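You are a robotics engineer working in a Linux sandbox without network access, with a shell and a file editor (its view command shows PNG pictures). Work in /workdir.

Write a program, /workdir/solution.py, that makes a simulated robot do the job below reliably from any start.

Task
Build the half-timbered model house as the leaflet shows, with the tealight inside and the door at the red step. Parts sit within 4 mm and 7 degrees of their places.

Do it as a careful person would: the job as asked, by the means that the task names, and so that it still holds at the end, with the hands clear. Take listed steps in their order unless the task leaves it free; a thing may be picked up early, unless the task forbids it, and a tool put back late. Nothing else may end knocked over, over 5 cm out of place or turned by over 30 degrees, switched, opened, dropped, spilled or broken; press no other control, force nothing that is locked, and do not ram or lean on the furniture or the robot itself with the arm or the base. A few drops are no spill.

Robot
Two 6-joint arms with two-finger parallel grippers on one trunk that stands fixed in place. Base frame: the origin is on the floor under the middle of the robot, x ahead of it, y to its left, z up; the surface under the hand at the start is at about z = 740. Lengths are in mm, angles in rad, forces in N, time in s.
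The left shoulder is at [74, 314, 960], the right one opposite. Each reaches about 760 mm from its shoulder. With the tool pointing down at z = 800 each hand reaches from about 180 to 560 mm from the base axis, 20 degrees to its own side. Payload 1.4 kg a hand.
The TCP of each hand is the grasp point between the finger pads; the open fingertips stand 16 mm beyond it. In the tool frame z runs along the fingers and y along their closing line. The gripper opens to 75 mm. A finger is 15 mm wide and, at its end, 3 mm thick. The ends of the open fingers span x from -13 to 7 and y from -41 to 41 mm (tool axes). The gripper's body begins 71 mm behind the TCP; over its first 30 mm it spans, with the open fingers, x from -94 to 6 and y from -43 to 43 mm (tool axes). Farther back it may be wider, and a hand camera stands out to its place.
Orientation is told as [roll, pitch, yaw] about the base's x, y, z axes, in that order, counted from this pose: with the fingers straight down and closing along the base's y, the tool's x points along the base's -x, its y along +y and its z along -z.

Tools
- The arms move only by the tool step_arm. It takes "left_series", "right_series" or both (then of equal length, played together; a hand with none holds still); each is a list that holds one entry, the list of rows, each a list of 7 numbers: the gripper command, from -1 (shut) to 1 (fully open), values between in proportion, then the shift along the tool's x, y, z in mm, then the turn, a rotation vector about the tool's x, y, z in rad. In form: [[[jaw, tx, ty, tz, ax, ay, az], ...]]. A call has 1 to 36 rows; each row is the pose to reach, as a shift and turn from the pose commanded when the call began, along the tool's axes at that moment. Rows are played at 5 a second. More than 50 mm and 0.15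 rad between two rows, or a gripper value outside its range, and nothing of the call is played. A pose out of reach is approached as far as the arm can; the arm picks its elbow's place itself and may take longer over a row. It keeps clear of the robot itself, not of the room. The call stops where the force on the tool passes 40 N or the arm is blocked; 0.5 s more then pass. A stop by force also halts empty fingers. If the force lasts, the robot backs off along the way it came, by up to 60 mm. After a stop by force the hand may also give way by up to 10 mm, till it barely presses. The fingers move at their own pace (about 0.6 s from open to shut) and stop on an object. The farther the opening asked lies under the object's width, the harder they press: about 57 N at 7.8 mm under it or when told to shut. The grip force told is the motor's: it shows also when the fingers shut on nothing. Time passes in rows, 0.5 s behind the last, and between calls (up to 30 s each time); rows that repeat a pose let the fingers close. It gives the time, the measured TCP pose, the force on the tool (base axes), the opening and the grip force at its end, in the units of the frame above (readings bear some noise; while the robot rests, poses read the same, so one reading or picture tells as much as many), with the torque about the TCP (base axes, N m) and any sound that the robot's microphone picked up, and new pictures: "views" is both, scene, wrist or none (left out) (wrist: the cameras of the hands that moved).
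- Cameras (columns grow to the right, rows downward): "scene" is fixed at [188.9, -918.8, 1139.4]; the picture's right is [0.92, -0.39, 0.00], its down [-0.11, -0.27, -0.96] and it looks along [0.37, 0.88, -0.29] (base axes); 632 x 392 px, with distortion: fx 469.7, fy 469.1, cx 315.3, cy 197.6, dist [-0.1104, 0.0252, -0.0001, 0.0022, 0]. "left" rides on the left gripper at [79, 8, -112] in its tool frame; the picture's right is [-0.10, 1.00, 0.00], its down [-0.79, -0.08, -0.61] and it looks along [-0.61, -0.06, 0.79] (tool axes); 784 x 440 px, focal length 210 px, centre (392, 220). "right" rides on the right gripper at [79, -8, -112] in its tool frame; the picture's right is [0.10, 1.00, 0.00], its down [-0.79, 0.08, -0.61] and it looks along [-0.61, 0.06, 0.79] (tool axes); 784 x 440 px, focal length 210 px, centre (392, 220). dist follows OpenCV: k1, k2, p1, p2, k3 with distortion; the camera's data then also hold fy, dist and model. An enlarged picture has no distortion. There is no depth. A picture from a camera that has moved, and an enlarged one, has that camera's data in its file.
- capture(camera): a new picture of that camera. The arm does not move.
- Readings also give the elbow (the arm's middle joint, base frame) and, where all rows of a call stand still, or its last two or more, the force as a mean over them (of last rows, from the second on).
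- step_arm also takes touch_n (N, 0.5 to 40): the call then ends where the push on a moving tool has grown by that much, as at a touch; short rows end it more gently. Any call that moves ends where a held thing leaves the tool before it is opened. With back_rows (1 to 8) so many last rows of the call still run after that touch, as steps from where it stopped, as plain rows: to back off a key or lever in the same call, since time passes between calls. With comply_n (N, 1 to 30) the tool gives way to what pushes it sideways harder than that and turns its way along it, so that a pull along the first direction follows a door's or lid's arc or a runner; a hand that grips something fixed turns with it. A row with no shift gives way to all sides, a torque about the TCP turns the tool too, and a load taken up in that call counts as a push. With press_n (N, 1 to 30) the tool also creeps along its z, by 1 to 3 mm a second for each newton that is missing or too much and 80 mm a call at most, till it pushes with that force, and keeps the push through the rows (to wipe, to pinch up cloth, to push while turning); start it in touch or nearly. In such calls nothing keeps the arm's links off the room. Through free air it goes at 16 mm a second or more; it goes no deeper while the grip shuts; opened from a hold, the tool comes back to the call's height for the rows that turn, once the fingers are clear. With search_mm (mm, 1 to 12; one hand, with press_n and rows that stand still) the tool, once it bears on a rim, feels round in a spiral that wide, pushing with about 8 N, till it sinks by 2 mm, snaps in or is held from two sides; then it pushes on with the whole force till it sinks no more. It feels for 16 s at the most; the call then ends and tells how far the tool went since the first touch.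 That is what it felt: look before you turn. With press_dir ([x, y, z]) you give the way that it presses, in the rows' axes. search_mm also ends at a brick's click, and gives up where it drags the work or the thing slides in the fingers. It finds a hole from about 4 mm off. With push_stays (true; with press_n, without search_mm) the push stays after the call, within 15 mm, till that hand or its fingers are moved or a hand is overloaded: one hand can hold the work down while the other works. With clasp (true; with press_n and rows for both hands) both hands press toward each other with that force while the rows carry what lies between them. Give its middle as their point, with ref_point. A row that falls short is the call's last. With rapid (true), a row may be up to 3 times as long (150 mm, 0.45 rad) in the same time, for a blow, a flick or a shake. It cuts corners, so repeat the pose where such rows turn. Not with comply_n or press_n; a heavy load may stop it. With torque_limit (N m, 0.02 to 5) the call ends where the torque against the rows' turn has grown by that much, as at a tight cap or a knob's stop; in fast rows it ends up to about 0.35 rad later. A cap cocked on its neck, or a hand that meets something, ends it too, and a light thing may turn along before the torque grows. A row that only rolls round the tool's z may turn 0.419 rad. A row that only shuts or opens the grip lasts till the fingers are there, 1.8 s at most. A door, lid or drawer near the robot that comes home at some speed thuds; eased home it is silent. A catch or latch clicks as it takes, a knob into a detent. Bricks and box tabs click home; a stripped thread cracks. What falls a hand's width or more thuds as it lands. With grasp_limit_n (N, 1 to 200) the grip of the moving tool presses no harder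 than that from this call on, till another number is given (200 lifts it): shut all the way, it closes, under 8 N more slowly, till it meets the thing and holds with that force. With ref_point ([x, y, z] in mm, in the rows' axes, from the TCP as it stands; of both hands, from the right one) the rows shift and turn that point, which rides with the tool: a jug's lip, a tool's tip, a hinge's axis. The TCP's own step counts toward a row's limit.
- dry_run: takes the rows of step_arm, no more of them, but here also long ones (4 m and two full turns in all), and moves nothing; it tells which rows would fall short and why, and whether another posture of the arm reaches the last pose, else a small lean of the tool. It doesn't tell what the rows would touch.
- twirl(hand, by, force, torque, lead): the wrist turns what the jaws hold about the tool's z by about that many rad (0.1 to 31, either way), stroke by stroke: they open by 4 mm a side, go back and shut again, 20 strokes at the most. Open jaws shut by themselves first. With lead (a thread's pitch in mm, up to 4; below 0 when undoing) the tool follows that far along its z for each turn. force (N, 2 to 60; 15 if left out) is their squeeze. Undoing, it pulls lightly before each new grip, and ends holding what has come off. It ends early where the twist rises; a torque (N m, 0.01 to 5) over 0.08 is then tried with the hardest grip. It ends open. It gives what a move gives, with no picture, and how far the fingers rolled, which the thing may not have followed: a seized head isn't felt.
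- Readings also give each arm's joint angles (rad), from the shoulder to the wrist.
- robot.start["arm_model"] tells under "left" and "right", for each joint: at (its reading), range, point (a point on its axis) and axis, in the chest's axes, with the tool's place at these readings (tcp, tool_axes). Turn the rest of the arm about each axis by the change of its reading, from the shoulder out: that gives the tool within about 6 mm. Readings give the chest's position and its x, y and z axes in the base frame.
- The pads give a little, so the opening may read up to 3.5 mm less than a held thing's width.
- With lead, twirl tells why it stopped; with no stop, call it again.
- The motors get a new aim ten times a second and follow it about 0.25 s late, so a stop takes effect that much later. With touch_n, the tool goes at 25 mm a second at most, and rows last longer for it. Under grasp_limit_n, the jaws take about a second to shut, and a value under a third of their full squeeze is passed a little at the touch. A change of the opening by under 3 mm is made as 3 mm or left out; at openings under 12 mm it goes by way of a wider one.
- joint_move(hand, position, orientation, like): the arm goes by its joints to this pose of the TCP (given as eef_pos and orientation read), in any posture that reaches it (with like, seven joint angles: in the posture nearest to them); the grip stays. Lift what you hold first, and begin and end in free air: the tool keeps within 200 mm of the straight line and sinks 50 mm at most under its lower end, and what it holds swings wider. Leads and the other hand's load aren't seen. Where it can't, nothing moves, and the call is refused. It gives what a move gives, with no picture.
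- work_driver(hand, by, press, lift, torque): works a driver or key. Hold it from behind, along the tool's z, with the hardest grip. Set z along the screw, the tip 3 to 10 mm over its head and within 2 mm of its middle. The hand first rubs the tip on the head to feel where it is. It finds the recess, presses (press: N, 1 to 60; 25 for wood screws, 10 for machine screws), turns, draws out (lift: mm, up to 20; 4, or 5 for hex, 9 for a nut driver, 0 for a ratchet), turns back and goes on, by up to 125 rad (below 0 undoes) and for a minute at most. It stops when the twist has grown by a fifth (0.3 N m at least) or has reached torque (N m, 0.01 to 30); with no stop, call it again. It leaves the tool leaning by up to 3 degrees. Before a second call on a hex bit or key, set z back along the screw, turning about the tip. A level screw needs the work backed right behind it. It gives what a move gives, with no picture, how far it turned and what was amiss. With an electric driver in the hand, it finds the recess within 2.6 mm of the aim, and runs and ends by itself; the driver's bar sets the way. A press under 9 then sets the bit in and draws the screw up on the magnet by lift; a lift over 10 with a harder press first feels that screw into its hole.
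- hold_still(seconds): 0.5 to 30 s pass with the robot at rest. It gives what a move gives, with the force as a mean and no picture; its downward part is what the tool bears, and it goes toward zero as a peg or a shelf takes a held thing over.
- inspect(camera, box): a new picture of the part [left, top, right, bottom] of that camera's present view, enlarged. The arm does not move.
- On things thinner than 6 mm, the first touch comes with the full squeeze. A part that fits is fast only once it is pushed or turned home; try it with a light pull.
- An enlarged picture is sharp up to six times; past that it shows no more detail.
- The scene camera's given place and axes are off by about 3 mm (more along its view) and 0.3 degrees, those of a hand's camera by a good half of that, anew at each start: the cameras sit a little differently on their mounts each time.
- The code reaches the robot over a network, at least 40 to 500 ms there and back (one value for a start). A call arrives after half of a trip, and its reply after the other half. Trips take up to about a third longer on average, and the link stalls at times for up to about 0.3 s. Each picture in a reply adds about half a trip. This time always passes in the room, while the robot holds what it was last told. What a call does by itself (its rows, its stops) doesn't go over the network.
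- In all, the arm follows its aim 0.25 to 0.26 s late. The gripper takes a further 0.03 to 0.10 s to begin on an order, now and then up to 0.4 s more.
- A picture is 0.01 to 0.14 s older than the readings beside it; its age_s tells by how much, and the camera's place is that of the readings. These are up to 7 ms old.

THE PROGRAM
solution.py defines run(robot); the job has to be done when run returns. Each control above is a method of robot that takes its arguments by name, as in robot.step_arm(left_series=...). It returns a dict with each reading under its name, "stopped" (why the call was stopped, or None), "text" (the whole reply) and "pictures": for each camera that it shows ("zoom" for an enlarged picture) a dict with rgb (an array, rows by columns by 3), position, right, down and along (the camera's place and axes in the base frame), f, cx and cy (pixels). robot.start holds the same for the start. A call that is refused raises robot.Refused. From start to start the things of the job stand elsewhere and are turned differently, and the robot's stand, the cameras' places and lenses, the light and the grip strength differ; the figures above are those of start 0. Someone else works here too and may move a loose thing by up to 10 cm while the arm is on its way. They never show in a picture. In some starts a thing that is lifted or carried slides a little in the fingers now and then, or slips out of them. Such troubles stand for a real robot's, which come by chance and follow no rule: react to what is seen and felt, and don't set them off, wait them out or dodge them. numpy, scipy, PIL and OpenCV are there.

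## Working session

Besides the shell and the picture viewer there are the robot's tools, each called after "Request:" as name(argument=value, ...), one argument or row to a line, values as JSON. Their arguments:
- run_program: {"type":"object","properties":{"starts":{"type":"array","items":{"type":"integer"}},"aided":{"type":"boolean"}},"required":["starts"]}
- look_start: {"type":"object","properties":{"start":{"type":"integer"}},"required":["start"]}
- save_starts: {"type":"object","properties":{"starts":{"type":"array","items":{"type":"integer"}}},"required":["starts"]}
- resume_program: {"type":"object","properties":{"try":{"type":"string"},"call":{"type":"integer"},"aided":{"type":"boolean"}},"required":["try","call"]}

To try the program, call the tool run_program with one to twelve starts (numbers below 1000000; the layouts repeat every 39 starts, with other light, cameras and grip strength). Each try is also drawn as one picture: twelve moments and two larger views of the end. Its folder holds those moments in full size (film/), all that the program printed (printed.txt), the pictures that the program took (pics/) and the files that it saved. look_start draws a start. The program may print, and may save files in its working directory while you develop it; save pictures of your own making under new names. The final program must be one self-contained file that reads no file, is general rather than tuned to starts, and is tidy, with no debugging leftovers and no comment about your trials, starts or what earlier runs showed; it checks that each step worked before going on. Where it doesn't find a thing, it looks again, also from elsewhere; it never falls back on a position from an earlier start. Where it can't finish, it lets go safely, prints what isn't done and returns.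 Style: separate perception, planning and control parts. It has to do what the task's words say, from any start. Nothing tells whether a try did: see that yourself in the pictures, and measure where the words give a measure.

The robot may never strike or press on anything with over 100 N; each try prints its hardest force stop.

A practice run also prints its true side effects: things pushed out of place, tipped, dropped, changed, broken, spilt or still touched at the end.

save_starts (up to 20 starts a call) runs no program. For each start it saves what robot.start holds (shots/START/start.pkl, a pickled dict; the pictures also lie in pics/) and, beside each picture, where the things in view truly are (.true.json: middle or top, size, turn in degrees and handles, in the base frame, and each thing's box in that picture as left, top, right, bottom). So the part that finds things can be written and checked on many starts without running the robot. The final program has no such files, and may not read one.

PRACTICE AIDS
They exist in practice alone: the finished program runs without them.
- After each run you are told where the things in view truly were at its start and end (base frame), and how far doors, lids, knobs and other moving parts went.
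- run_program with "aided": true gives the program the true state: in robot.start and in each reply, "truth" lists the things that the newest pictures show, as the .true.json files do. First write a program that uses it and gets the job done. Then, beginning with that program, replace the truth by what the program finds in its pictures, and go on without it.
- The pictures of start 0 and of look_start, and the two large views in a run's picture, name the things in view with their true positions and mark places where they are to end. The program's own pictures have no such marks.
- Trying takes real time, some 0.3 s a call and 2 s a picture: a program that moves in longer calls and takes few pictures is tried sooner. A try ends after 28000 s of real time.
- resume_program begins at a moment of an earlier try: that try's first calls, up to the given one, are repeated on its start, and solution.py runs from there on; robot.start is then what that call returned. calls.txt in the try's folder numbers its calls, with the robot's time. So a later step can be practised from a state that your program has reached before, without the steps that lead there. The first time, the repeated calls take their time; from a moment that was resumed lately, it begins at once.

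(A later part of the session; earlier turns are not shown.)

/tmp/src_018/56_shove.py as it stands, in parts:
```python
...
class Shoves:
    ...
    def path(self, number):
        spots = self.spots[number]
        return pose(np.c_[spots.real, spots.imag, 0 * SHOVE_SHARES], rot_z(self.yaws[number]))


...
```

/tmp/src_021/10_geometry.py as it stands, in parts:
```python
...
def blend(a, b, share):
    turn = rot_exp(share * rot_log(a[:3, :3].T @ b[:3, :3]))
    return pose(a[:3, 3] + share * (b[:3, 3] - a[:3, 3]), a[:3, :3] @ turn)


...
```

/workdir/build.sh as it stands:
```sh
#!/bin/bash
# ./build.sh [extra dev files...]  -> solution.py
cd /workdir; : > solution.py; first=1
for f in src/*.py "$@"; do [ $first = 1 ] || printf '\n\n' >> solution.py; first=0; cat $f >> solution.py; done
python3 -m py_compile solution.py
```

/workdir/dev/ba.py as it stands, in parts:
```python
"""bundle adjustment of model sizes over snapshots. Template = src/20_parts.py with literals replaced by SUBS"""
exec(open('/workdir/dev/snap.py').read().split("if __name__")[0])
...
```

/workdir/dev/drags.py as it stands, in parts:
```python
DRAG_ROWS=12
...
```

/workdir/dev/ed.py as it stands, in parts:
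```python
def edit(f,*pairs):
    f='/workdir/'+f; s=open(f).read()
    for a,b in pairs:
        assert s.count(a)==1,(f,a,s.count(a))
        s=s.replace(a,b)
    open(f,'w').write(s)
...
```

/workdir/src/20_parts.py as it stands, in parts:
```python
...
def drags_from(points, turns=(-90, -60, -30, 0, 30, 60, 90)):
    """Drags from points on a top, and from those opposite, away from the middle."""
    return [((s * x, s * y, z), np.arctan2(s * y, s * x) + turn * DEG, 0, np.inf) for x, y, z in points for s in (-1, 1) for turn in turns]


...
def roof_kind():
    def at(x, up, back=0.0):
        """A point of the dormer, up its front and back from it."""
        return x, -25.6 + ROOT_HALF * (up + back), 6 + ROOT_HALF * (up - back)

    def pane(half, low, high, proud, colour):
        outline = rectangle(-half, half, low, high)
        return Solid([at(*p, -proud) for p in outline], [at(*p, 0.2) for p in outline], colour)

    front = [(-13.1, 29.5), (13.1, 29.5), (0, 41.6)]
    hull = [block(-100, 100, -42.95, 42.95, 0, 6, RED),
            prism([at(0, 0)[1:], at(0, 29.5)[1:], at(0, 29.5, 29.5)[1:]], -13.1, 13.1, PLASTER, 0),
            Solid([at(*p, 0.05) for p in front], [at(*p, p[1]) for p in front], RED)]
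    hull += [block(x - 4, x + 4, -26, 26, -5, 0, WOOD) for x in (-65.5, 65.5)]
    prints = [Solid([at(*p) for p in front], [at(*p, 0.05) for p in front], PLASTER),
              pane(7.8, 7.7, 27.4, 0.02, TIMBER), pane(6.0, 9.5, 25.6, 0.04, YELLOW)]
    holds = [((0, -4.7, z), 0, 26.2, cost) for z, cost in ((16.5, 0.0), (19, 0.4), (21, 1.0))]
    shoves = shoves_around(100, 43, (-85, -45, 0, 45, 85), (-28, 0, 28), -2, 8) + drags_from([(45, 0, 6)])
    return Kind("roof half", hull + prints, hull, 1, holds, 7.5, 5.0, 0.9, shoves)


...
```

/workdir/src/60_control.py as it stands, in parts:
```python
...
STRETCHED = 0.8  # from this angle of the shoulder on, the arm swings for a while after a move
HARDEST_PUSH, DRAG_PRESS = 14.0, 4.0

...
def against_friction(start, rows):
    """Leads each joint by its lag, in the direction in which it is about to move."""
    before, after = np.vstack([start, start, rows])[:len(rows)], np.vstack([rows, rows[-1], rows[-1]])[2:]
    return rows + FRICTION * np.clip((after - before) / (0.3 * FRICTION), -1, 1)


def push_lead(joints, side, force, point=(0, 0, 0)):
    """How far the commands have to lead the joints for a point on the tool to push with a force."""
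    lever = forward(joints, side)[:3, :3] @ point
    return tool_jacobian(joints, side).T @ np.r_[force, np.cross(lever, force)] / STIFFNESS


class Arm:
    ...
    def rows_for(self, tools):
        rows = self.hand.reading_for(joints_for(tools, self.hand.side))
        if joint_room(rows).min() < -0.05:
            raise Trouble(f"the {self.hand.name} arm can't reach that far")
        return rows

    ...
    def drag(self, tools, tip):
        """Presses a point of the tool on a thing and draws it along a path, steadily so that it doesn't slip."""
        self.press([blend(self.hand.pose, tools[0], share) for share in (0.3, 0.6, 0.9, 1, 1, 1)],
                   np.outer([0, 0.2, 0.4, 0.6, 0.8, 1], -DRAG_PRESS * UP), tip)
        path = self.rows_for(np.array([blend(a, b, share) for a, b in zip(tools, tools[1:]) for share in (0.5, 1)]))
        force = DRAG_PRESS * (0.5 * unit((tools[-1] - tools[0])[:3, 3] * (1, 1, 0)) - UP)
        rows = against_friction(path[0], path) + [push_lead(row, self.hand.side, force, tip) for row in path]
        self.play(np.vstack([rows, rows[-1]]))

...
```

Request:
run_program(
  starts=[127,135,149],
)

```text
start 127: the program ran to its end; ended at 154 s after 101 calls; force stops 0; side effects: none; picture: runs/024_start127/film.png
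truly, at the start (base frame, mm): house plinth middle [456.0, -92.0, 754.0], turned -95.0 degrees; electric tealight middle [578.0, 175.0, 756.0], turned 9.0 degrees; corner post middle [374.0, 419.0, 803.0], turned -34.0 degrees; corner post middle [417.0, 390.0, 803.0], turned -124.0 degrees; corner post middle [460.0, 360.0, 803.0], turned -34.0 degrees; corner post middle [344.0, 376.0, 803.0], turned -124.0 degrees; wall post middle [387.0, 346.0, 797.0], turned -34.0 degrees; wall post middle [431.0, 317.0, 797.0], turned -124.0 degrees; door panel middle [350.0, 201.0, 783.0], turned -85.0 degrees; window panel middle [358.0, 93.0, 783.0], turned -85.0 degrees; plaster panel middle [395.0, 204.0, 783.0], turned -85.0 degrees; plaster panel middle [404.0, 97.0, 783.0], turned -85.0 degrees; brick panel middle [441.0, 208.0, 783.0], turned -85.0 degrees; brick panel middle [450.0, 100.0, 783.0], turned -85.0 degrees; timber frame middle [261.0, -276.0, 747.0], turned 130.0 degrees; house gable middle [481.0, -445.0, 777.0], turned -88.0 degrees
truly, at the end (base frame, mm): house plinth middle [456.0, -92.0, 754.0], turned -95.0 degrees; electric tealight middle [578.0, 175.0, 756.0], turned 9.0 degrees; corner post middle [374.0, 419.0, 803.0], turned -34.0 degrees; corner post middle [417.0, 390.0, 803.0], turned -124.0 degrees; corner post middle [460.0, 360.0, 803.0], turned -34.0 degrees; corner post middle [344.0, 376.0, 803.0], turned -124.0 degrees; wall post middle [387.0, 346.0, 797.0], turned -34.0 degrees; wall post middle [431.0, 317.0, 797.0], turned -124.0 degrees; door panel middle [350.0, 201.0, 783.0], turned -85.0 degrees; window panel middle [358.0, 93.0, 783.0], turned -85.0 degrees; plaster panel middle [395.0, 204.0, 783.0], turned -85.0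 degrees; plaster panel middle [404.0, 97.0, 783.0], turned -85.0 degrees; brick panel middle [441.0, 208.0, 783.0], turned -85.0 degrees; brick panel middle [450.0, 100.0, 783.0], turned -85.0 degrees; timber frame middle [261.0, -276.0, 747.0], turned 130.0 degrees; house gable middle [481.0, -445.0, 777.0], turned -88.0 degrees
built 0 t 153 pics 28 cpu 19 4N/12r:30 | 4N/2r:41 | 9N/12r:27 | 9N/2r:54 | 4N/30r:6 | 6N/4r:36 | 13N/6r:32 | 6N/1r:47

start 135: the program ran to its end; ended at 176 s after 104 calls; force stops 0; side effects: none; picture: runs/024_start135/film.png
truly, at the start (base frame, mm): house plinth middle [470.0, 110.0, 754.0], turned -90.0 degrees; electric tealight middle [605.0, 379.0, 756.0], turned -160.0 degrees; corner post middle [333.0, 560.0, 803.0], turned 8.0 degrees; corner post middle [384.0, 567.0, 803.0], turned -82.0 degrees; corner post middle [436.0, 574.0, 803.0], turned 8.0 degrees; corner post middle [340.0, 508.0, 803.0], turned -82.0 degrees; wall post middle [391.0, 515.0, 797.0], turned 8.0 degrees; wall post middle [443.0, 522.0, 797.0], turned -82.0 degrees; door panel middle [428.0, 407.0, 783.0], turned -84.0 degrees; window panel middle [441.0, 299.0, 783.0], turned -84.0 degrees; plaster panel middle [474.0, 412.0, 783.0], turned -84.0 degrees; plaster panel middle [486.0, 304.0, 783.0], turned -84.0 degrees; brick panel middle [520.0, 417.0, 783.0], turned -84.0 degrees; brick panel middle [532.0, 309.0, 783.0], turned -84.0 degrees; timber frame middle [318.0, -203.0, 747.0], turned 174.0 degrees; house gable middle [494.0, -371.0, 777.0], turned 120.0 degrees
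truly, at the end (base frame, mm): house plinth middle [470.0, 110.0, 754.0], turned -90.0 degrees; electric tealight middle [605.0, 379.0, 756.0], turned -160.0 degrees; corner post middle [333.0, 560.0, 803.0], turned 8.0 degrees; corner post middle [384.0, 567.0, 803.0], turned -82.0 degrees; corner post middle [436.0, 574.0, 803.0], turned 8.0 degrees; corner post middle [340.0, 508.0, 803.0], turned -82.0 degrees; wall post middle [391.0, 515.0, 797.0], turned 8.0 degrees; wall post middle [443.0, 522.0, 797.0], turned -82.0 degrees; door panel middle [428.0, 407.0, 783.0], turned -84.0 degrees; window panel middle [441.0, 299.0, 783.0], turned -84.0 degrees; plaster panel middle [474.0, 412.0, 783.0], turned -84.0 degrees; plaster panel middle [486.0, 304.0, 783.0], turned -84.0 degrees; brick panel middle [520.0, 417.0, 783.0], turned -84.0 degrees; brick panel middle [532.0, 309.0, 783.0], turned -84.0 degrees; timber frame middle [318.0, -203.0, 747.0], turned 174.0 degrees; house gable middle [494.0, -371.0, 777.0], turned 120.0 degrees
built 0 t 176 pics 28 cpu 20 4N/12r:17 | 4N/2r:43 | 9N/12r:30 | 9N/2r:36 | 4N/30r:13 | 6N/4r:48 | 13N/6r:36 | 6N/1r:49

start 149: the program ran to its end; ended at 169 s after 114 calls; force stops 1, the hardest at 40 N; side effects: none; picture: runs/024_start149/film.png
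truly, at the start (base frame, mm): house plinth middle [574.0, -99.0, 754.0], turned -88.0 degrees; electric tealight middle [761.0, -45.0, 756.0], turned 86.0 degrees; corner post middle [437.0, 398.0, 803.0], turned -5.0 degrees; corner post middle [489.0, 394.0, 803.0], turned -95.0 degrees; corner post middle [540.0, 389.0, 803.0], turned -5.0 degrees; corner post middle [432.0, 346.0, 803.0], turned -95.0 degrees; wall post middle [484.0, 342.0, 797.0], turned -5.0 degrees; wall post middle [536.0, 338.0, 797.0], turned -95.0 degrees; door panel middle [457.0, 197.0, 783.0], turned -84.0 degrees; window panel middle [469.0, 89.0, 783.0], turned -84.0 degrees; plaster panel middle [503.0, 202.0, 783.0], turned -84.0 degrees; plaster panel middle [515.0, 94.0, 783.0], turned -84.0 degrees; brick panel middle [549.0, 207.0, 783.0], turned -84.0 degrees; brick panel middle [560.0, 99.0, 783.0], turned -84.0 degrees; timber frame middle [380.0, -74.0, 747.0], turned -84.0 degrees; house gable middle [720.0, -488.0, 777.0], turned 13.0 degrees
truly, at the end (base frame, mm): house plinth middle [574.0, -99.0, 754.0], turned -88.0 degrees; electric tealight middle [761.0, -45.0, 756.0], turned 86.0 degrees; corner post middle [437.0, 398.0, 803.0], turned -5.0 degrees; corner post middle [489.0, 394.0, 803.0], turned -95.0 degrees; corner post middle [540.0, 389.0, 803.0], turned -5.0 degrees; corner post middle [432.0, 346.0, 803.0], turned -95.0 degrees; wall post middle [484.0, 342.0, 797.0], turned -5.0 degrees; wall post middle [536.0, 338.0, 797.0], turned -95.0 degrees; door panel middle [457.0, 197.0, 783.0], turned -84.0 degrees; window panel middle [469.0, 89.0, 783.0], turned -84.0 degrees; plaster panel middle [503.0, 202.0, 783.0], turned -84.0 degrees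; plaster panel middle [515.0, 94.0, 783.0], turned -84.0 degrees; brick panel middle [549.0, 207.0, 783.0], turned -84.0 degrees; brick panel middle [560.0, 99.0, 783.0], turned -84.0 degrees; timber frame middle [380.0, -74.0, 747.0], turned -84.0 degrees; house gable middle [720.0, -488.0, 777.0], turned 13.0 degrees
built 0 t 169 pics 28 cpu 20 23s roof half isn't where it was. | 4N/12r:59 | 4N/2r:37 | 9N/12r:30 | 9N/2r:4 | 4N/30r:7 | 6N/4r:38 | 13N/6r:1 | 6N/1r:44
```

```bash
cd /workdir && grep -hE "PRESS|drag miss|STOPP|SHOVE|PRINT|FOUND|push" runs/024_start149/trace.txt | cut -c1-150 | tail -n 44
```

```text
  10.9 c10  PRESS 4 12
  10.9 c10  SHOVE roof half right (680,-307,745 y-178) -> (668,-280,745 y166) lean 30
  23.2 c13  PRINT Setback: the roof half isn't where it was.
  23.2 c15  FOUND roof half (711,-357,745 y-179) up [0.0 -0.0 1.0]
  23.2 c15  PRESS 4 2
  23.2 c15  SHOVE roof half right (711,-357,745 y-179) -> (682,-338,745 y170) lean 30
  38.8 c24    push [-0.0 -0.0 -4.0] miss [-3.7 0.1 -2.3] [0 1 0] F [-1.7, -1.3, 2.8]
  40.0 c25    drag miss [0.1 2.3 -0.6] F [-1.7, -1.3, 2.8] [4.7, -1.1, 2.7] way [-31.6 30.3 -1.5]
  44.0 c29  SHOVED (684,-336,745 y175) off [2 2] 5
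  44.0 c29  PRESS 9 12
  44.0 c29  SHOVE roof half right (684,-336,745 y175) -> (676,-308,745 y159) lean 30
  58.0 c38    push [-0.0 -0.0 -9.0] miss [-7.8 1.6 -3.2] [0 2 0] F [1.5, 0.3, 8.8]
  61.3 c39    drag miss [-2.5 1.9 -1.8] F [1.5, 0.3, 8.8] [1.9, -4.7, 9.3] way [-7.5 43.1 -1.5]
  65.4 c43  SHOVED (682,-311,745 y169) off [6 -2] 9
  65.4 c43  PRESS 9 2
  65.4 c43  SHOVE roof half right (682,-311,745 y169) -> (683,-284,745 y-174) lean 50
  78.5 c51    push [-0.0 -0.0 -9.0] miss [-6.3 -0.5 -5.5] [0 1 -0] F [-2.7, 0.4, 9.2]
  79.8 c52  STOPPED stopped in row 4 (right hand): the force on the tool passed its limit at 40 N (the readings are from after the stop); the commande
  84.7 c57  SHOVED (683,-307,745 y169) off [0 -23] -17
  84.7 c57  PRESS 4 30
  84.7 c57  SHOVE roof half right (683,-307,745 y169) -> (652,-322,745 y-180) lean 30
  97.2 c65    push [-0.0 -0.0 -4.0] miss [-4.7 -1.1 -2.6] [-0 1 0] F [-1.0, -0.1, 3.0]
 104.1 c66    drag miss [-1.8 -0.0 -1.1] F [-1.0, -0.1, 3.0] [4.0, 0.1, 3.3] way [-36.2 -24.6 -1.4]
 107.9 c70  SHOVED (678,-311,745 y170) off [26 11] -11
 107.9 c70  PRESS 6 4
 107.9 c70  SHOVE roof half right (678,-311,745 y170) -> (654,-286,745 y158) lean 30
 120.1 c78    push [-0.0 -0.0 -6.0] miss [-5.6 -0.6 -3.3] [-0 1 0] F [-0.1, -0.2, 6.2]
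 121.8 c79    drag miss [-3.7 3.0 -1.5] F [-0.1, -0.2, 6.2] [4.5, -2.2, 4.7] way [-24.8 36.1 -1.4]
 125.9 c83  SHOVED (656,-283,745 y165) off [2 3] 7
 125.9 c83  PRESS 13 6
 125.9 c83  SHOVE roof half right (656,-283,745 y165) -> (659,-311,745 y149) lean 40
 142.4 c93  STOPPED stopped in row 7 (right hand): the arm was blocked (hand on something outside); the commanded pose is now the measured one
 148.4 c99  SHOVED (657,-283,745 y165) off [-3 28] 16
 148.4 c99  PRESS 6 1
 148.4 c99  SHOVE roof half right (657,-283,745 y165) -> (654,-309,745 y-178) lean 30
 164.0 c109   push [-0.0 -0.0 -6.0] miss [-4.9 -1.4 -3.9] [-0 1 -0] F [-4.1, 0.4, 4.6]
 165.3 c110   drag miss [-3.3 -7.9 -1.8] F [-4.1, 0.4, 4.6] [3.2, 2.3, 5.3] way [-5.6 -43.4 -1.5]
 169.1 c114 SHOVED (655,-317,745 y178) off [1 -7] -4
```

```bash
cd /workdir && python3 - <<'EOF'
exec(open('dev/ed.py').read())
edit('src/20_parts.py',("drags_from([(45, 0, 6)])","drags_from([(58, 0, 6)])"))
edit('src/60_control.py',("HARDEST_PUSH, DRAG_PRESS = 14.0, 4.0","HARDEST_PUSH, DRAG_PRESS = 14.0, 4.5"),
 ("draws it along a path, steadily so that it doesn't slip.","draws it along a path, briskly so that the point doesn't creep."),
 ("""        path = self.rows_for(np.array([blend(a, b, share) for a, b in zip(tools, tools[1:]) for share in (0.5, 1)]))
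""","""        first, *path = self.rows_for(tools[::2])
"""),
 ("against_friction(path[0], path) + [push_lead(row, self.hand.side, force, tip) for row in path]","against_friction(first, np.array(path)) + [push_lead(row, self.hand.side, force, tip) for row in path]"))
EOF
./build.sh dev/hook.py; cat dev/all.sh; cat dev/plan.py; ls cache | wc -l
```

```text
#!/bin/bash
# dev/all.sh N...: planning dry runs, only the notable items
cd /workdir; a=(); b=(); i=0; for s in "$@"; do ((i++%2)) && b+=($s) || a+=($s); done
(python3 dev/plan.py ${a[@]} - > /tmp/pa.txt 2>&1 & python3 dev/plan.py ${b[@]} - > /tmp/pb.txt 2>&1; wait)
cat /tmp/pa.txt /tmp/pb.txt | sort -n | sed -E 's/ [a-z]{2}[LR][0-3]( |$)/ /g;s/ [a-z]{2}[LR][0-3]( |$)/ /g;s/ [a-z]{2}[LR][0-3]( |$)/ /g;s/ [0-9.]+s \|/ |/' | cut -c1-220
exec(open('/workdir/dev/surv.py').read().split("if __name__")[0])
KINDS={k.name:k for k in globals().values() if isinstance(k,Kind)}
class P(pickle.Pickler):
    def persistent_id(s,o): return o.name if isinstance(o,Kind) else '#'+o.__name__ if isinstance(o,type) and o.__module__==Kind.__module__ else None
class U(pickle.Unpickler):
    def persistent_load(s,n): return globals()[n[1:]] if n[0]=='#' else KINDS[n]
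def world(s):
    f=f'/workdir/cache/w{s}.pkl'
    if not os.path.exists(f):
        W,V=load(s); S,out=survey(W,V); G=Ground(S,V); G.outlooks=None; P(open(f,'wb')).dump((W,G))
    W,G=U(open(f,"rb")).load()
    for t in W.things: t.__dict__.pop("built",0); t.seat=None; t.futile=set(); t.haunts=[]; t.fumbles=0
    return W,G
def lean(T): return np.arccos(-T[2,2])/DEG
def dry(s,verbose=True):
    W,G=world(s); PL=Planner(W); PL.ground=G; plinth=W.things[0]; t0=time.time()
    for h in W.hands: PL.waiting[h]=np.array([-.8,0,1.4,1.4,1.57,0])
    f=lambda p:'(%d,%d,%d)'%(p[0,3],p[1,3],yaw_of(p)/DEG); p0=plinth.pose; rng=np.random.default_rng(s); acts=''
    def shove(sh):
        tw=pose_twist(sh.path[-1]); sh.thing.place=sh.thing.pose@twist_pose(tw*np.r_[1+rng.normal(size=2)*.1,0,0,0,1+rng.normal()*.15])
        if verbose: print('  shove',sh.thing.kind.name,sh.hand.name,f(sh.thing.pose),'lean %.0f'%lean(sh.tools[0]))
    for _ in range(14):
        mv,site=plan_site(PL,plinth)
        if verbose: print('site',f(site),f'{time.time()-t0:.1f}')
        if mv is None: break
        if isinstance(mv,Shove): shove(mv); acts+=mv.hand.name[0]
        else: mv.thing.place=mv.setting.goal.place; acts+='['+mv.thing.kind.name[:2]+']'
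    txt=f'{s}: {f(p0)}->{f(plinth.pose)} {acts} {time.time()-t0:.0f}s |'
    for h in W.hands:
        q=waiting_joints(PL.room(h),plinth.pose,rng); PL.waiting[h]=q; W.take_readings(h,q,75)
        if verbose: print(q,h.pose[:3,3],h.camera.pose[:3,3])
    bad=0
    for step in LEAFLET:
        for kind in dict.fromkeys(k for k,_ in step):
            goals=[Goal(plinth,pl,kind.depth,True) for k,pl in step if k is kind]
            for tries in range(3*len(goals)+12):
                things=[t for t in W.things if t.kind is kind and not t.built]
                if not things or not goals: break
                t1=time.time(); tr=plan_move(PL,things,goals); thing=tr and tr.thing
                if isinstance(tr,Shove): shove(tr); txt+=f" {thing.kind.name[:2]}-s"; continue
                if isinstance(tr,Raking):
                    pu=Pusher(tr.taking.hand,CORNER_POST,inverse(tr.taking.grip)); txt+=' rake(%.0f,%.0fs)'%(np.arcsin(tr.taking.grip[2,0])/DEG,time.time()-t1)
                    for _ in range(8):
                        if not (sh:=plan_fetch(PL,thing,pu)): break
                        shove(sh); txt+='r'
                    continue
                if tr is None or tries==3*len([k for k,_ in step if k is kind])+11:
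                    if verbose:
                        P(open(f'/tmp/fail{s}.pkl','wb')).dump((W,G,[PL.waiting[h] for h in W.hands],W.things.index(things[0]),goals[0].place))
                        for t in things:
                            for tk in PL.takings(t):
                                ok=np.flatnonzero(np.isfinite(tk.costs)); good=[k for k in ok[:80] if np.isfinite(tk.check(k).cost)]
                                print('  FAIL',kind.name,f(t.pose),tk.room.hand.name,'rough',len(ok),'approach',sum(np.isfinite(x.approach.cost) for x in tk.checked.values()),'good',[(int(k),round(tk.costs[k],1)) for k in good][:6],end=' ')
                                for g in goals:
                                    S=Settings(tk.room,kind,g); ok=np.argwhere(np.isfinite(S.costs))[:80]; good=[int(k) for u,k in ok if np.isfinite(S.check(u,k).cost)]
                                    print('set',len(ok),sum(np.isfinite(x.entry.cost) for x in S.checked.values()),good[:8],end=' ')
                                print()
                    txt+=f' **{kind.name} {[f(t.pose) for t in things]}**'; bad+=1
                    for t,g in zip(things,goals): t.support,t.place,t.seat=plinth,g.place,g
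                    break
                tk,st=tr.taking,tr.setting; h=tk.hand; o=[x for x in W.hands if x is not h][0]; W.take_readings(o,PL.waiting[o],75)
                a=joints_for(shifted(thing.pose@tk.station,tk.approach.corners[-1]),h.side)
                r1,d1=PL.room(h).route(h.joints,a,cover_of(hand_bodies(tk.approach.opening)),rng)
                b=joints_for(shifted(thing.pose@tk.station,tk.lift.corners[-1]),h.side); c=joints_for(shifted(st.goal.pose@tk.grip,st.entry.corners[-1]),h.side)
                r2,d2=PL.room(h,[thing]).route(b,c,cover_of(hand_bodies(tk.width)+[(thing.kind.hull,inverse(tk.grip))]),rng)
                slack=gap(tk.grip,tk.station)[1]/DEG
                if verbose: print(f'{thing.kind.name:14s}{h.name:6s}{f(thing.pose):18s}-> {f(st.goal.pose):18s} cost {tk.cost:.1f}+{st.cost:.1f} lean {lean(thing.pose@tk.station):.0f}/{lean(st.goal.pose@tk.grip):.0f} slack {slack:.0f} routes {len(r1)},{len(r2)} dip {d1:.0f},{d2:.0f} {time.time()-t1:.1f}s', '' if st.goal.final else 'REST')
                txt+=f" {thing.kind.name[:2]}{'' if st.goal.final else '>'}{h.name[0].upper()}{tr.cost:.0f}"+(f'~{slack:.0f}' if slack>1 else '')+(f'!{max(d1,d2):.0f}' if max(d1,d2)>3 else '')
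                thing.support,thing.place=st.goal.support,st.goal.place
                W.take_readings(h,joints_for(shifted(st.goal.pose@tk.grip,st.retreat.corners[-1]),h.side),75)
                if st.goal.final: thing.seat=st.goal; goals=[g for g in goals if gap(g.place,st.goal.place)[0]>1]
    print(txt,f'{time.time()-t0:.0f}s',flush=True)
if __name__=='__main__':
    for s in sys.argv[1:]: s=="-" or dry(int(s),len(sys.argv)==2)
39
```

```bash
cd /workdir && (dev/all.sh $(seq 0 38) > /tmp/pall.txt 2>&1; echo done >> /tmp/pall.txt) ; cat /tmp/pall.txt
```

```text
Still running in the background as job /tmp/bash_jobs.1000/9bfc57d0cc67 (pid 15381).
```

```bash
cd /workdir && cat src/68_lookout.py src/65_crew.py
```

```text
# ======================================================================
# Perception at work: finding the kit, and checking each step
# ======================================================================

SURVEY_POSES = [(-3 * DEG, 270, 1015), (25 * DEG, 370, 1105)]  # lean, reach and height of the tools
LOOK_SPOTS = [(x, y, TABLE_Z) for x in (620, 350) for y in (-400, -50, 100, 450)]
LOOSE_KINDS = (PLINTH, PANEL_RACK, POST_RACK, FRAME, ROOF, ROOF, GABLE, GABLE, RIDGE, CHIMNEY, TEALIGHT)
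UNSEEN = pose((0, 0, -5000))
IN_RACK = spread(0.4, 0.4, 0.2, 1 * DEG, 1 * DEG, 2 * DEG)
SEATED = spread(0.6, 0.6, 0.2, 0.5 * DEG, 0.5 * DEG, 1.5 * DEG)
ASTRAY = spread([3] * 3, [5 * DEG] * 3)
SEARCH_RADIUS = 160.0


def sliding(thing, shift, turn, rise=0.0):
    """The doubt that comes of sliding over the table, in the thing's axes."""
    axes = adjoint(pose(rotation=thing.pose[:3, :3].T))
    return axes @ spread(shift, shift, rise, rise / 170, rise / 170, turn) @ axes.T


def between_pads(thing, shift, turn, across=0.0, tilt=0.0):
    """The doubt that comes of sliding between the fingers, in the thing's axes."""
    axes = adjoint(inverse(thing.place) @ pose((0, 0, PAD)))
    return axes @ spread(shift, across, shift, tilt, turn, tilt) @ axes.T


def corners_of(thing):
    return apply(thing.pose, thing.kind.hull.corners)


def base_of(thing):
    """The thing that stands on the table, with this one on it."""
    return thing if thing.support is None else base_of(thing.support)


def offset_between(kind, place, other):
    """How far the middle of a thing lies from where it would at another pose, and how far it is turned."""
    middle = pose(kind.shape.middle)
    distance, angle = min((gap(place @ middle, other @ turn @ middle) for turn in kind.turns), key=lambda each: each[1])
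    if kind.shape.round_about_z:
        angle = np.arccos(min(1.0, place[:3, 2] @ other[:3, 2]))
    return distance, angle


class Lookout:
    def __init__(self, crew):
        self.crew, self.world, self.cameras, self.sight = crew, crew.world, crew.cameras, Sight(crew.world)
        for kind in LOOSE_KINDS:
            thing = self.world.add_thing(kind, None, UNSEEN, ON_TABLE)
            for racked, place in RACKED.get(kind, ()):
                self.world.add_thing(racked, thing, place, IN_RACK)

    def survey(self):
        """Finds the kit on the table; looks from more places for what doesn't show at first."""
        planner, views = self.crew.planner, []
        for lean, reach, height in SURVEY_POSES:
            for hand, arm in self.crew.arms.items():
                tool = pose(arm_base(hand.side) * [1, 1, 0] + (reach, 0, height), rot_y(-lean) @ FINGERS_DOWN)
                with contextlib.suppress(Trouble):
                    arm.travel([hand.joints, joints_for(tool, hand.side)])
                views.append(self.cameras[hand].wide_view())
                planner.waiting[hand] = hand.joints
        missing = [thing for thing in self.world.things if thing.support is None and not self.sight.find(views, thing)]
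        planner.ground = Ground(self.sight, views)
        for spot in LOOK_SPOTS:
            if missing and (view := self.view_from_elsewhere(np.array(spot))):
                missing = [thing for thing in missing if not self.sight.find([view], thing)]
                planner.ground.add(self.sight, [view])

    def view_from_elsewhere(self, spot, distance=380.0, radius=SEARCH_RADIUS):
        """A view of the table round a spot, from a new place each time; None if no hand gets there."""
        for hand in sorted(self.world.hands, key=lambda hand: hand.side * spot[1] + self.crew.rng.normal(0, 80)):
            last = unit(hand.camera.pose[:3, 3] - spot)
            joints = viewpoint(self.crew.planner.room(hand), self.crew.cover(hand), spot, distance, 55 * DEG, self.crew.rng,
                               lambda q, cameras: 12 * np.maximum(unit(cameras - spot) @ last - 0.8, 0))
            with contextlib.suppress(Trouble):
                if joints is not None:
                    self.crew.make_way_for(hand)
                    self.crew.go_to(hand, joints)
                    return self.view_round(hand, spot, radius)
        return None

    def view_round(self, hand, spot, radius=SEARCH_RADIUS):
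        return self.cameras[hand].view_of(np.c_[circle(radius, *spot[:2], 8), np.full(8, TABLE_Z + 30)], 0)

    def looks(self, spot):
        """Views round a spot, if there is one, and then of the whole table; each with the distance to search within."""
        if spot is not None:
            yield [self.view_round(hand, spot) for hand in self.world.hands], SEARCH_RADIUS
        for each, radius in [(spot, SEARCH_RADIUS)] * 3 * (spot is not None) + [(np.array(each), np.inf) for each in LOOK_SPOTS]:
            if view := self.view_from_elsewhere(each):
                yield [view], radius

    def search(self, thing):
        """Looks for a thing in the seats that it may have dropped into, near where it was, and then everywhere."""
        spot = np.r_[apply(thing.pose, thing.kind.shape.middle)[:2], TABLE_Z] if thing.known else None
        boards = [each for each in self.world.things if each.kind in BOARD_TOPS and each.known and thing.kind.holds]
        floors = Room(None, np.full(MAP_SIZE, TABLE_Z), self.crew.planner.standing([thing] + self.world.riders(thing))).heights
        thing.seat = None
        if thing.kind.holds:
            self.world.reset(thing, None, UNSEEN, ON_TABLE)
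        for views, radius in self.looks(spot):
            for goal in thing.haunts:
                if self.shows_at(views, thing, goal, SURE_FIT):
                    return self.accept(thing, goal)
                self.world.reset(thing, None, UNSEEN, ON_TABLE)

            def allowed(points):
                near = spot is None or np.linalg.norm(points[:, :2] - spot[:2], axis=1) < radius
                return near & in_work_area(points) & (look_up(floors, points) > points[:, 2] - 5)

            if self.sight.find(views, thing, allowed, boards) and self.look_closer(thing):
                return self.crew.planner.ground.add(self.sight, views)
            if thing.kind.holds:
                self.world.reset(thing, None, UNSEEN, ON_TABLE)
        self.world.reset(thing, None, UNSEEN, ON_TABLE)

    def look_closer(self, thing):
        """Measures a part that seems to have fallen from near by, from two sides; tells whether it is there."""
        if stands_on_table(thing.kind, thing.pose) and not thing.kind.slender:
            return True
        views = []
        for _ in range(2):
            view = self.view_from_elsewhere(apply(thing.pose, thing.kind.shape.middle), 240, 80)
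            there = view and self.sight.follow(view, thing, spread([4] * 3, [6 * DEG] * 3))
            if there is False:
                return False
            views += [view] * bool(there)
        if views and thing.kind in (CORNER_POST, WALL_POST):
            self.sight.pick_turn(views, thing, np.arange(4 // len(thing.kind.turns)) * np.pi / 2)
        return bool(views)

    def locate(self, hand, thing, leeway=(10, 7 * DEG)):
        """Measures a thing that a hand works on; tells whether it is there, or None if it is hidden."""
        base = base_of(thing)
        view = self.cameras[hand].view_of(np.vstack([corners_of(thing), corners_of(base)]), 10 + leeway[0])
        there = self.sight.follow(view, base, sliding(base, *leeway))
        if there and base is not thing:
            self.sight.follow(view, thing, least=POOR_FIT)
        return there

    def sight_work(self, hand, thing, goal, close):
        """Measures a held part against the place where it goes, with both cameras."""
        support, corners = goal.support, thing.kind.hull.corners
        foot = corners[corners[:, 2] < 20]
        points = np.vstack([apply(thing.pose, foot if close else corners), apply(goal.pose @ pose((0, 0, goal.depth)), foot)])
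        views = [self.cameras[hand].view_of(points if close or support is None else np.vstack([points, corners_of(support)]),
                                            35 if close else 10)]
        if support is not None and self.sight.follow(views[0], support, sliding(support, 8, 5 * DEG)) is False and not close:
            raise Missing(support)
        found = self.sight_part(views[0], thing, goal)
        if goal.final:
            view = self.cameras[self.crew.other(hand)].view_of(np.vstack([points, corners_of(support)]), 10)
            if self.sight.follow(view, support):
                views.append(view)
                found = self.sight_part(view, thing, goal) or found
        if found is False and support is not None:
            raise Trouble(f"the {thing.kind.name} doesn't show in the hand")
        if goal.final and not close:
            self.review(views)

    def sight_part(self, view, thing, goal):
        """Measures a held part, which may have slid in the fingers, and the parts that it is to rest on."""
        for carrier in self.world.carriers(thing.kind) if goal.final else ():
            self.sight.follow(view, carrier)
        return (self.sight.follow(view, thing, between_pads(thing, 4, 8 * DEG))
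                or self.sight.follow(view, thing, between_pads(thing, 9, 22 * DEG)))

    def review(self, views):
        """Looks whether the parts that were built in are still there."""
        for thing in self.world.things:
            if thing.built and self.sight.is_gone(views, thing):
                thing.haunts = [thing.seat]
                raise Missing(thing)

    def shows_at(self, views, thing, goal, least=GOOD_FIT):
        """Takes a part to stand at a goal, and tells whether the views show it there or close by."""
        support = goal.support
        self.world.reset(thing, support, inverse(support.pose) @ self.world.seat_pose(thing.kind, goal), SEATED)
        return any([self.sight.follow(view, support, sliding(support, 8, 5 * DEG)) is not False
                    and self.sight.follow(view, thing, ASTRAY, least, 0.1) for view in views])

    @staticmethod
    def accept(thing, goal):
        distance, angle = offset_between(thing.kind, thing.pose, goal.pose)
        if distance > 3.5 or angle > 6 * DEG:
            raise Trouble(f"the {thing.kind.name} stands {distance:.1f} mm and {angle / DEG:.0f} degrees off")
        thing.seat = goal if goal.final else None

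    def confirm(self, hand, thing, goal):
        """Looks whether a part that was let go stands at its goal."""
        points = np.vstack([corners_of(thing), corners_of(goal.support)])
        views = [self.cameras[each].view_of(points) for each in [hand, self.crew.other(hand)][:1 + goal.final]]
        if not self.shows_at(views, thing, goal):
            raise Missing(thing)
        self.accept(thing, goal)
        if goal.final:
            self.review(views)
# ======================================================================
# Control: both arms, and their ways through free air
# ======================================================================


class Crew:
    def __init__(self, robot):
        self.world = world = World()
        self.arms = {hand: Arm(robot, world, hand) for hand in map(world.add_hand, ("left", "right"))}
        self.cameras = {hand: Camera(arm) for hand, arm in self.arms.items()}
        self.planner, self.rng = Planner(world), np.random.default_rng(1)

    def other(self, hand):
        return self.world.hands[1 - self.world.hands.index(hand)]

    def held(self, hand):
        return next(iter(self.world.riders(hand)), None)

    def cover(self, hand, opening=None):
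        """Points that stand for the hand and what it holds."""
        movers = hand_bodies(hand.opening) + ([] if opening is None else hand_bodies(opening)[:2])
        return cover_of(movers + [(thing.kind.hull, thing.place) for thing in self.world.riders(hand)])

    def go_to(self, hand, joints, opening=None):
        room = self.planner.room(hand, other_joints=[self.other(hand).joints])
        corners, dip = room.route(hand.joints, joints, self.cover(hand, opening), self.rng)
        if dip > TRAVEL_GAP / 2:
            raise Trouble(f"the {hand.name} arm has no clear way")
        self.arms[hand].travel(corners, opening)

    def step_aside(self, hand):
        """Sends a hand to where it waits and watches."""
        if np.abs(hand.joints - self.planner.waiting[hand]).max() > 0.1:
            self.go_to(hand, self.planner.waiting[hand], None if self.held(hand) else FULL_OPENING)

    def make_way_for(self, hand):
        """Has the other hand step aside; if this one is in its way, this one goes first."""
        try:
            self.step_aside(self.other(hand))
        except Trouble:
            self.step_aside(hand)
            self.step_aside(self.other(hand))

    def post_watcher(self, hand, thing, setting):
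        """Has the other hand look at a held part's goal from the side that this hand's camera can't see."""
        watcher, goal = self.other(hand), setting.goal
        tool = goal.pose @ inverse(thing.place)
        postures = [hand.joints] + [joints_for(each, hand.side) for each in (tool, shifted(tool, setting.retreat.corners[-1]))]
        room = self.planner.room(watcher, other_joints=postures)
        screens = [Body(each.kind.hull, each.pose) for each in self.world.things if each.built]
        screens += [Body(shape, shifted(tool, goal.depth * goal.way_out) @ inner) for shape, inner in hand_bodies(hand.opening)[2:]]
        points = apply(shifted(goal.pose, (goal.depth + ENTRY_GAP) * goal.way_out), self.rng.choice(thing.kind.hull.cover, 10))
        joints = watching_joints(room, points, tool[:3, 1], screens, self.rng)
        if joints is not None:
            with contextlib.suppress(Trouble):
                self.go_to(watcher, joints)

    def choose_waiting(self, house):
        for hand in self.world.hands:
            joints = waiting_joints(self.planner.room(hand), house, np.random.default_rng(0))
            self.planner.waiting[hand] = self.planner.waiting[hand] if joints is None else joints

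    @contextlib.contextmanager
    def way_out(self, hand, *tools):
        """On trouble in close quarters, the hand backs out through these poses."""
        try:
            yield
        except Trouble:
            with contextlib.suppress(Trouble):
                self.arms[hand].glide(*tools)
            raise
```

```bash
cd /workdir; cat /tmp/pall.txt; ls /tmp/bash_jobs.1000/9bfc57d0cc67; wc -l /tmp/pa.txt /tmp/pb.txt; ps aux | grep plan.py | grep -v grep
```

```text
0: (399,57,151)->(344,89,171) l | plL1 gaR1 riR5 25s
1: (468,72,-84)->(336,54,-9) llrll | plL1 gaR2 47s
2: (449,59,-30)->(350,73,-15) ll | plL1 gaR9~45 riL7~45 ro>L1 29s
3: (419,6,-83)->(301,65,-78) lll | plL1 gaR2 ro-s ro>L2 ro>R0 44s
4: (456,-27,-85)->(320,72,-94) rrl | rake(0,39s)r plL1 gaR8~45 riL4 78s
5: (356,12,72)->(316,22,3) rllr | plL1 gaR1 34s
6: (436,16,-95)->(302,73,-90) lll | teL4 plL1 gaR7~30 ro>L1 ro>R0 36s
7: (437,-89,26)->(335,-98,1) rrl | plL1 gaR3~15 25s
8: (378,-23,15)->(329,-39,1) r | plL1 gaR0 16s
9: (432,125,-8)->(359,113,-1) l | plL1 gaR8~45 riL4~15 18s
10: (463,-90,-94)->(341,-80,-24) rrlrr | plL1 gaR1 ro-s ro-s ro>L1 48s
11: (373,-45,107)->(331,66,110) lrrrll | plL1 gaR1 ri>R4 ro>R1 48s
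12: (347,1,-107)->(317,7,-175) lrlr | plL1 gaR1 34s
13: (356,4,-160)->(323,-30,-176) rl | plL1 gaR5~15 22s
14: (475,-27,-94)->(306,15,-3) llrrlr | plL1 gaR7~45 48s
15: (469,18,-90)->(327,105,-43) [ri]llrl | plL1 gaR0 41s
16: (377,-117,-164)->(330,-56,170) rr | plL1 gaR3 riR7~45 ro>L3 32s
17: (427,-4,99)->(320,-29,178) lrlr | plL1 gaR8~45 riR4 40s
18: (471,110,-89)->(348,158,-51) [ri]lll | plL1 gaR1 ro-s ro-s 48s
19: (315,-31,18)->(320,-32,2) ll | plL1 gaR1 22s
20: (500,-78,-91)->(359,63,-73) rrrr | plL1 brL3~3 ro>L2 ro>R1 40s
21: (264,91,-98)->(291,84,-91) r | plL1 gaR5~30 ro>L6~15 22s
22: (371,-99,-34)->(328,-60,-13) lrrr | plL1 gaR5~30 ro>R2 ro-s ro>L3 45s
23: (464,5,-92)->(323,52,-13) [ri]llrrll | plL1 gaR1 57s
24: (406,153,177)->(318,134,-175) l | plL1 gaR1 ro-s ro>L3 24s
25: (438,-8,-177)->(310,156,177) rll | plL1 gaR1 ri>R4 35s
26: (509,-25,-92)->(325,41,177) [ti][ri]rrrll | te-s rake(0,90s)rrr plL1 brL1~3 brL2~3 ro-s ro-s ro>L2 198s
27: (376,51,158)->(312,79,179) l | plL1 ga-s gaR4~15 ro-s ro>L1 28s
28: (491,8,-96)->(321,101,-68) [ri]llrl | plL1 gaR3~15 ro>R1 ro-s 39s
29: (317,76,-94)->(312,101,-74) ll | plL1 gaR2 ro>R1 ro>L1 29s
30: (382,-65,164)->(341,-46,166) r | plL1 gaR1 riR4~15 ro>L5~15 17s
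31: (461,-16,0)->(388,-39,10) l | rake(0,14s)rr plL1 gaR1 riR5~30 ro>R1 36s
32: (574,-96,-88)->(331,58,-73) [ti]rrrrr | rake(-20,10s)rrr teR4 plL1 gaR6~30 riR7~45 ro-s ro>R2 ro-s ro>L5~15 65s
33: (493,11,-96)->(337,-15,-18) [ga][ri]llrl | plL1 gaR0 ro-s roL5~15 66s
34: (308,-5,152)->(325,-20,-171) lll | plL1 gaR1 29s
35: (431,27,-17)->(359,25,-6) l | plL1 gaR4~15 ro-s ro>L2 ch-s 19s
36: (409,-52,172)->(339,-40,172) rr | plL1 gaR0 23s
37: (467,76,169)->(315,73,176) [ri]ll | plL1 gaR1 ro-s ro>L2 26s
38: (420,106,-107)->(316,121,177) lllll | plL1 gaR4~15 riL7~45 ro>L1 42s
done
pid
rc
stderr
stdout
waiter
  20 /tmp/pa.txt
  19 /tmp/pb.txt
  39 total
```

```bash
cd /workdir && ./build.sh dev/hook.py && rm -rf /tmp/src_025 && cp -r src /tmp/src_025; grep -c "drags.py\|DRAG_ROWS" solution.py; wc -l solution.py
```

```text
0
3399 solution.py
```

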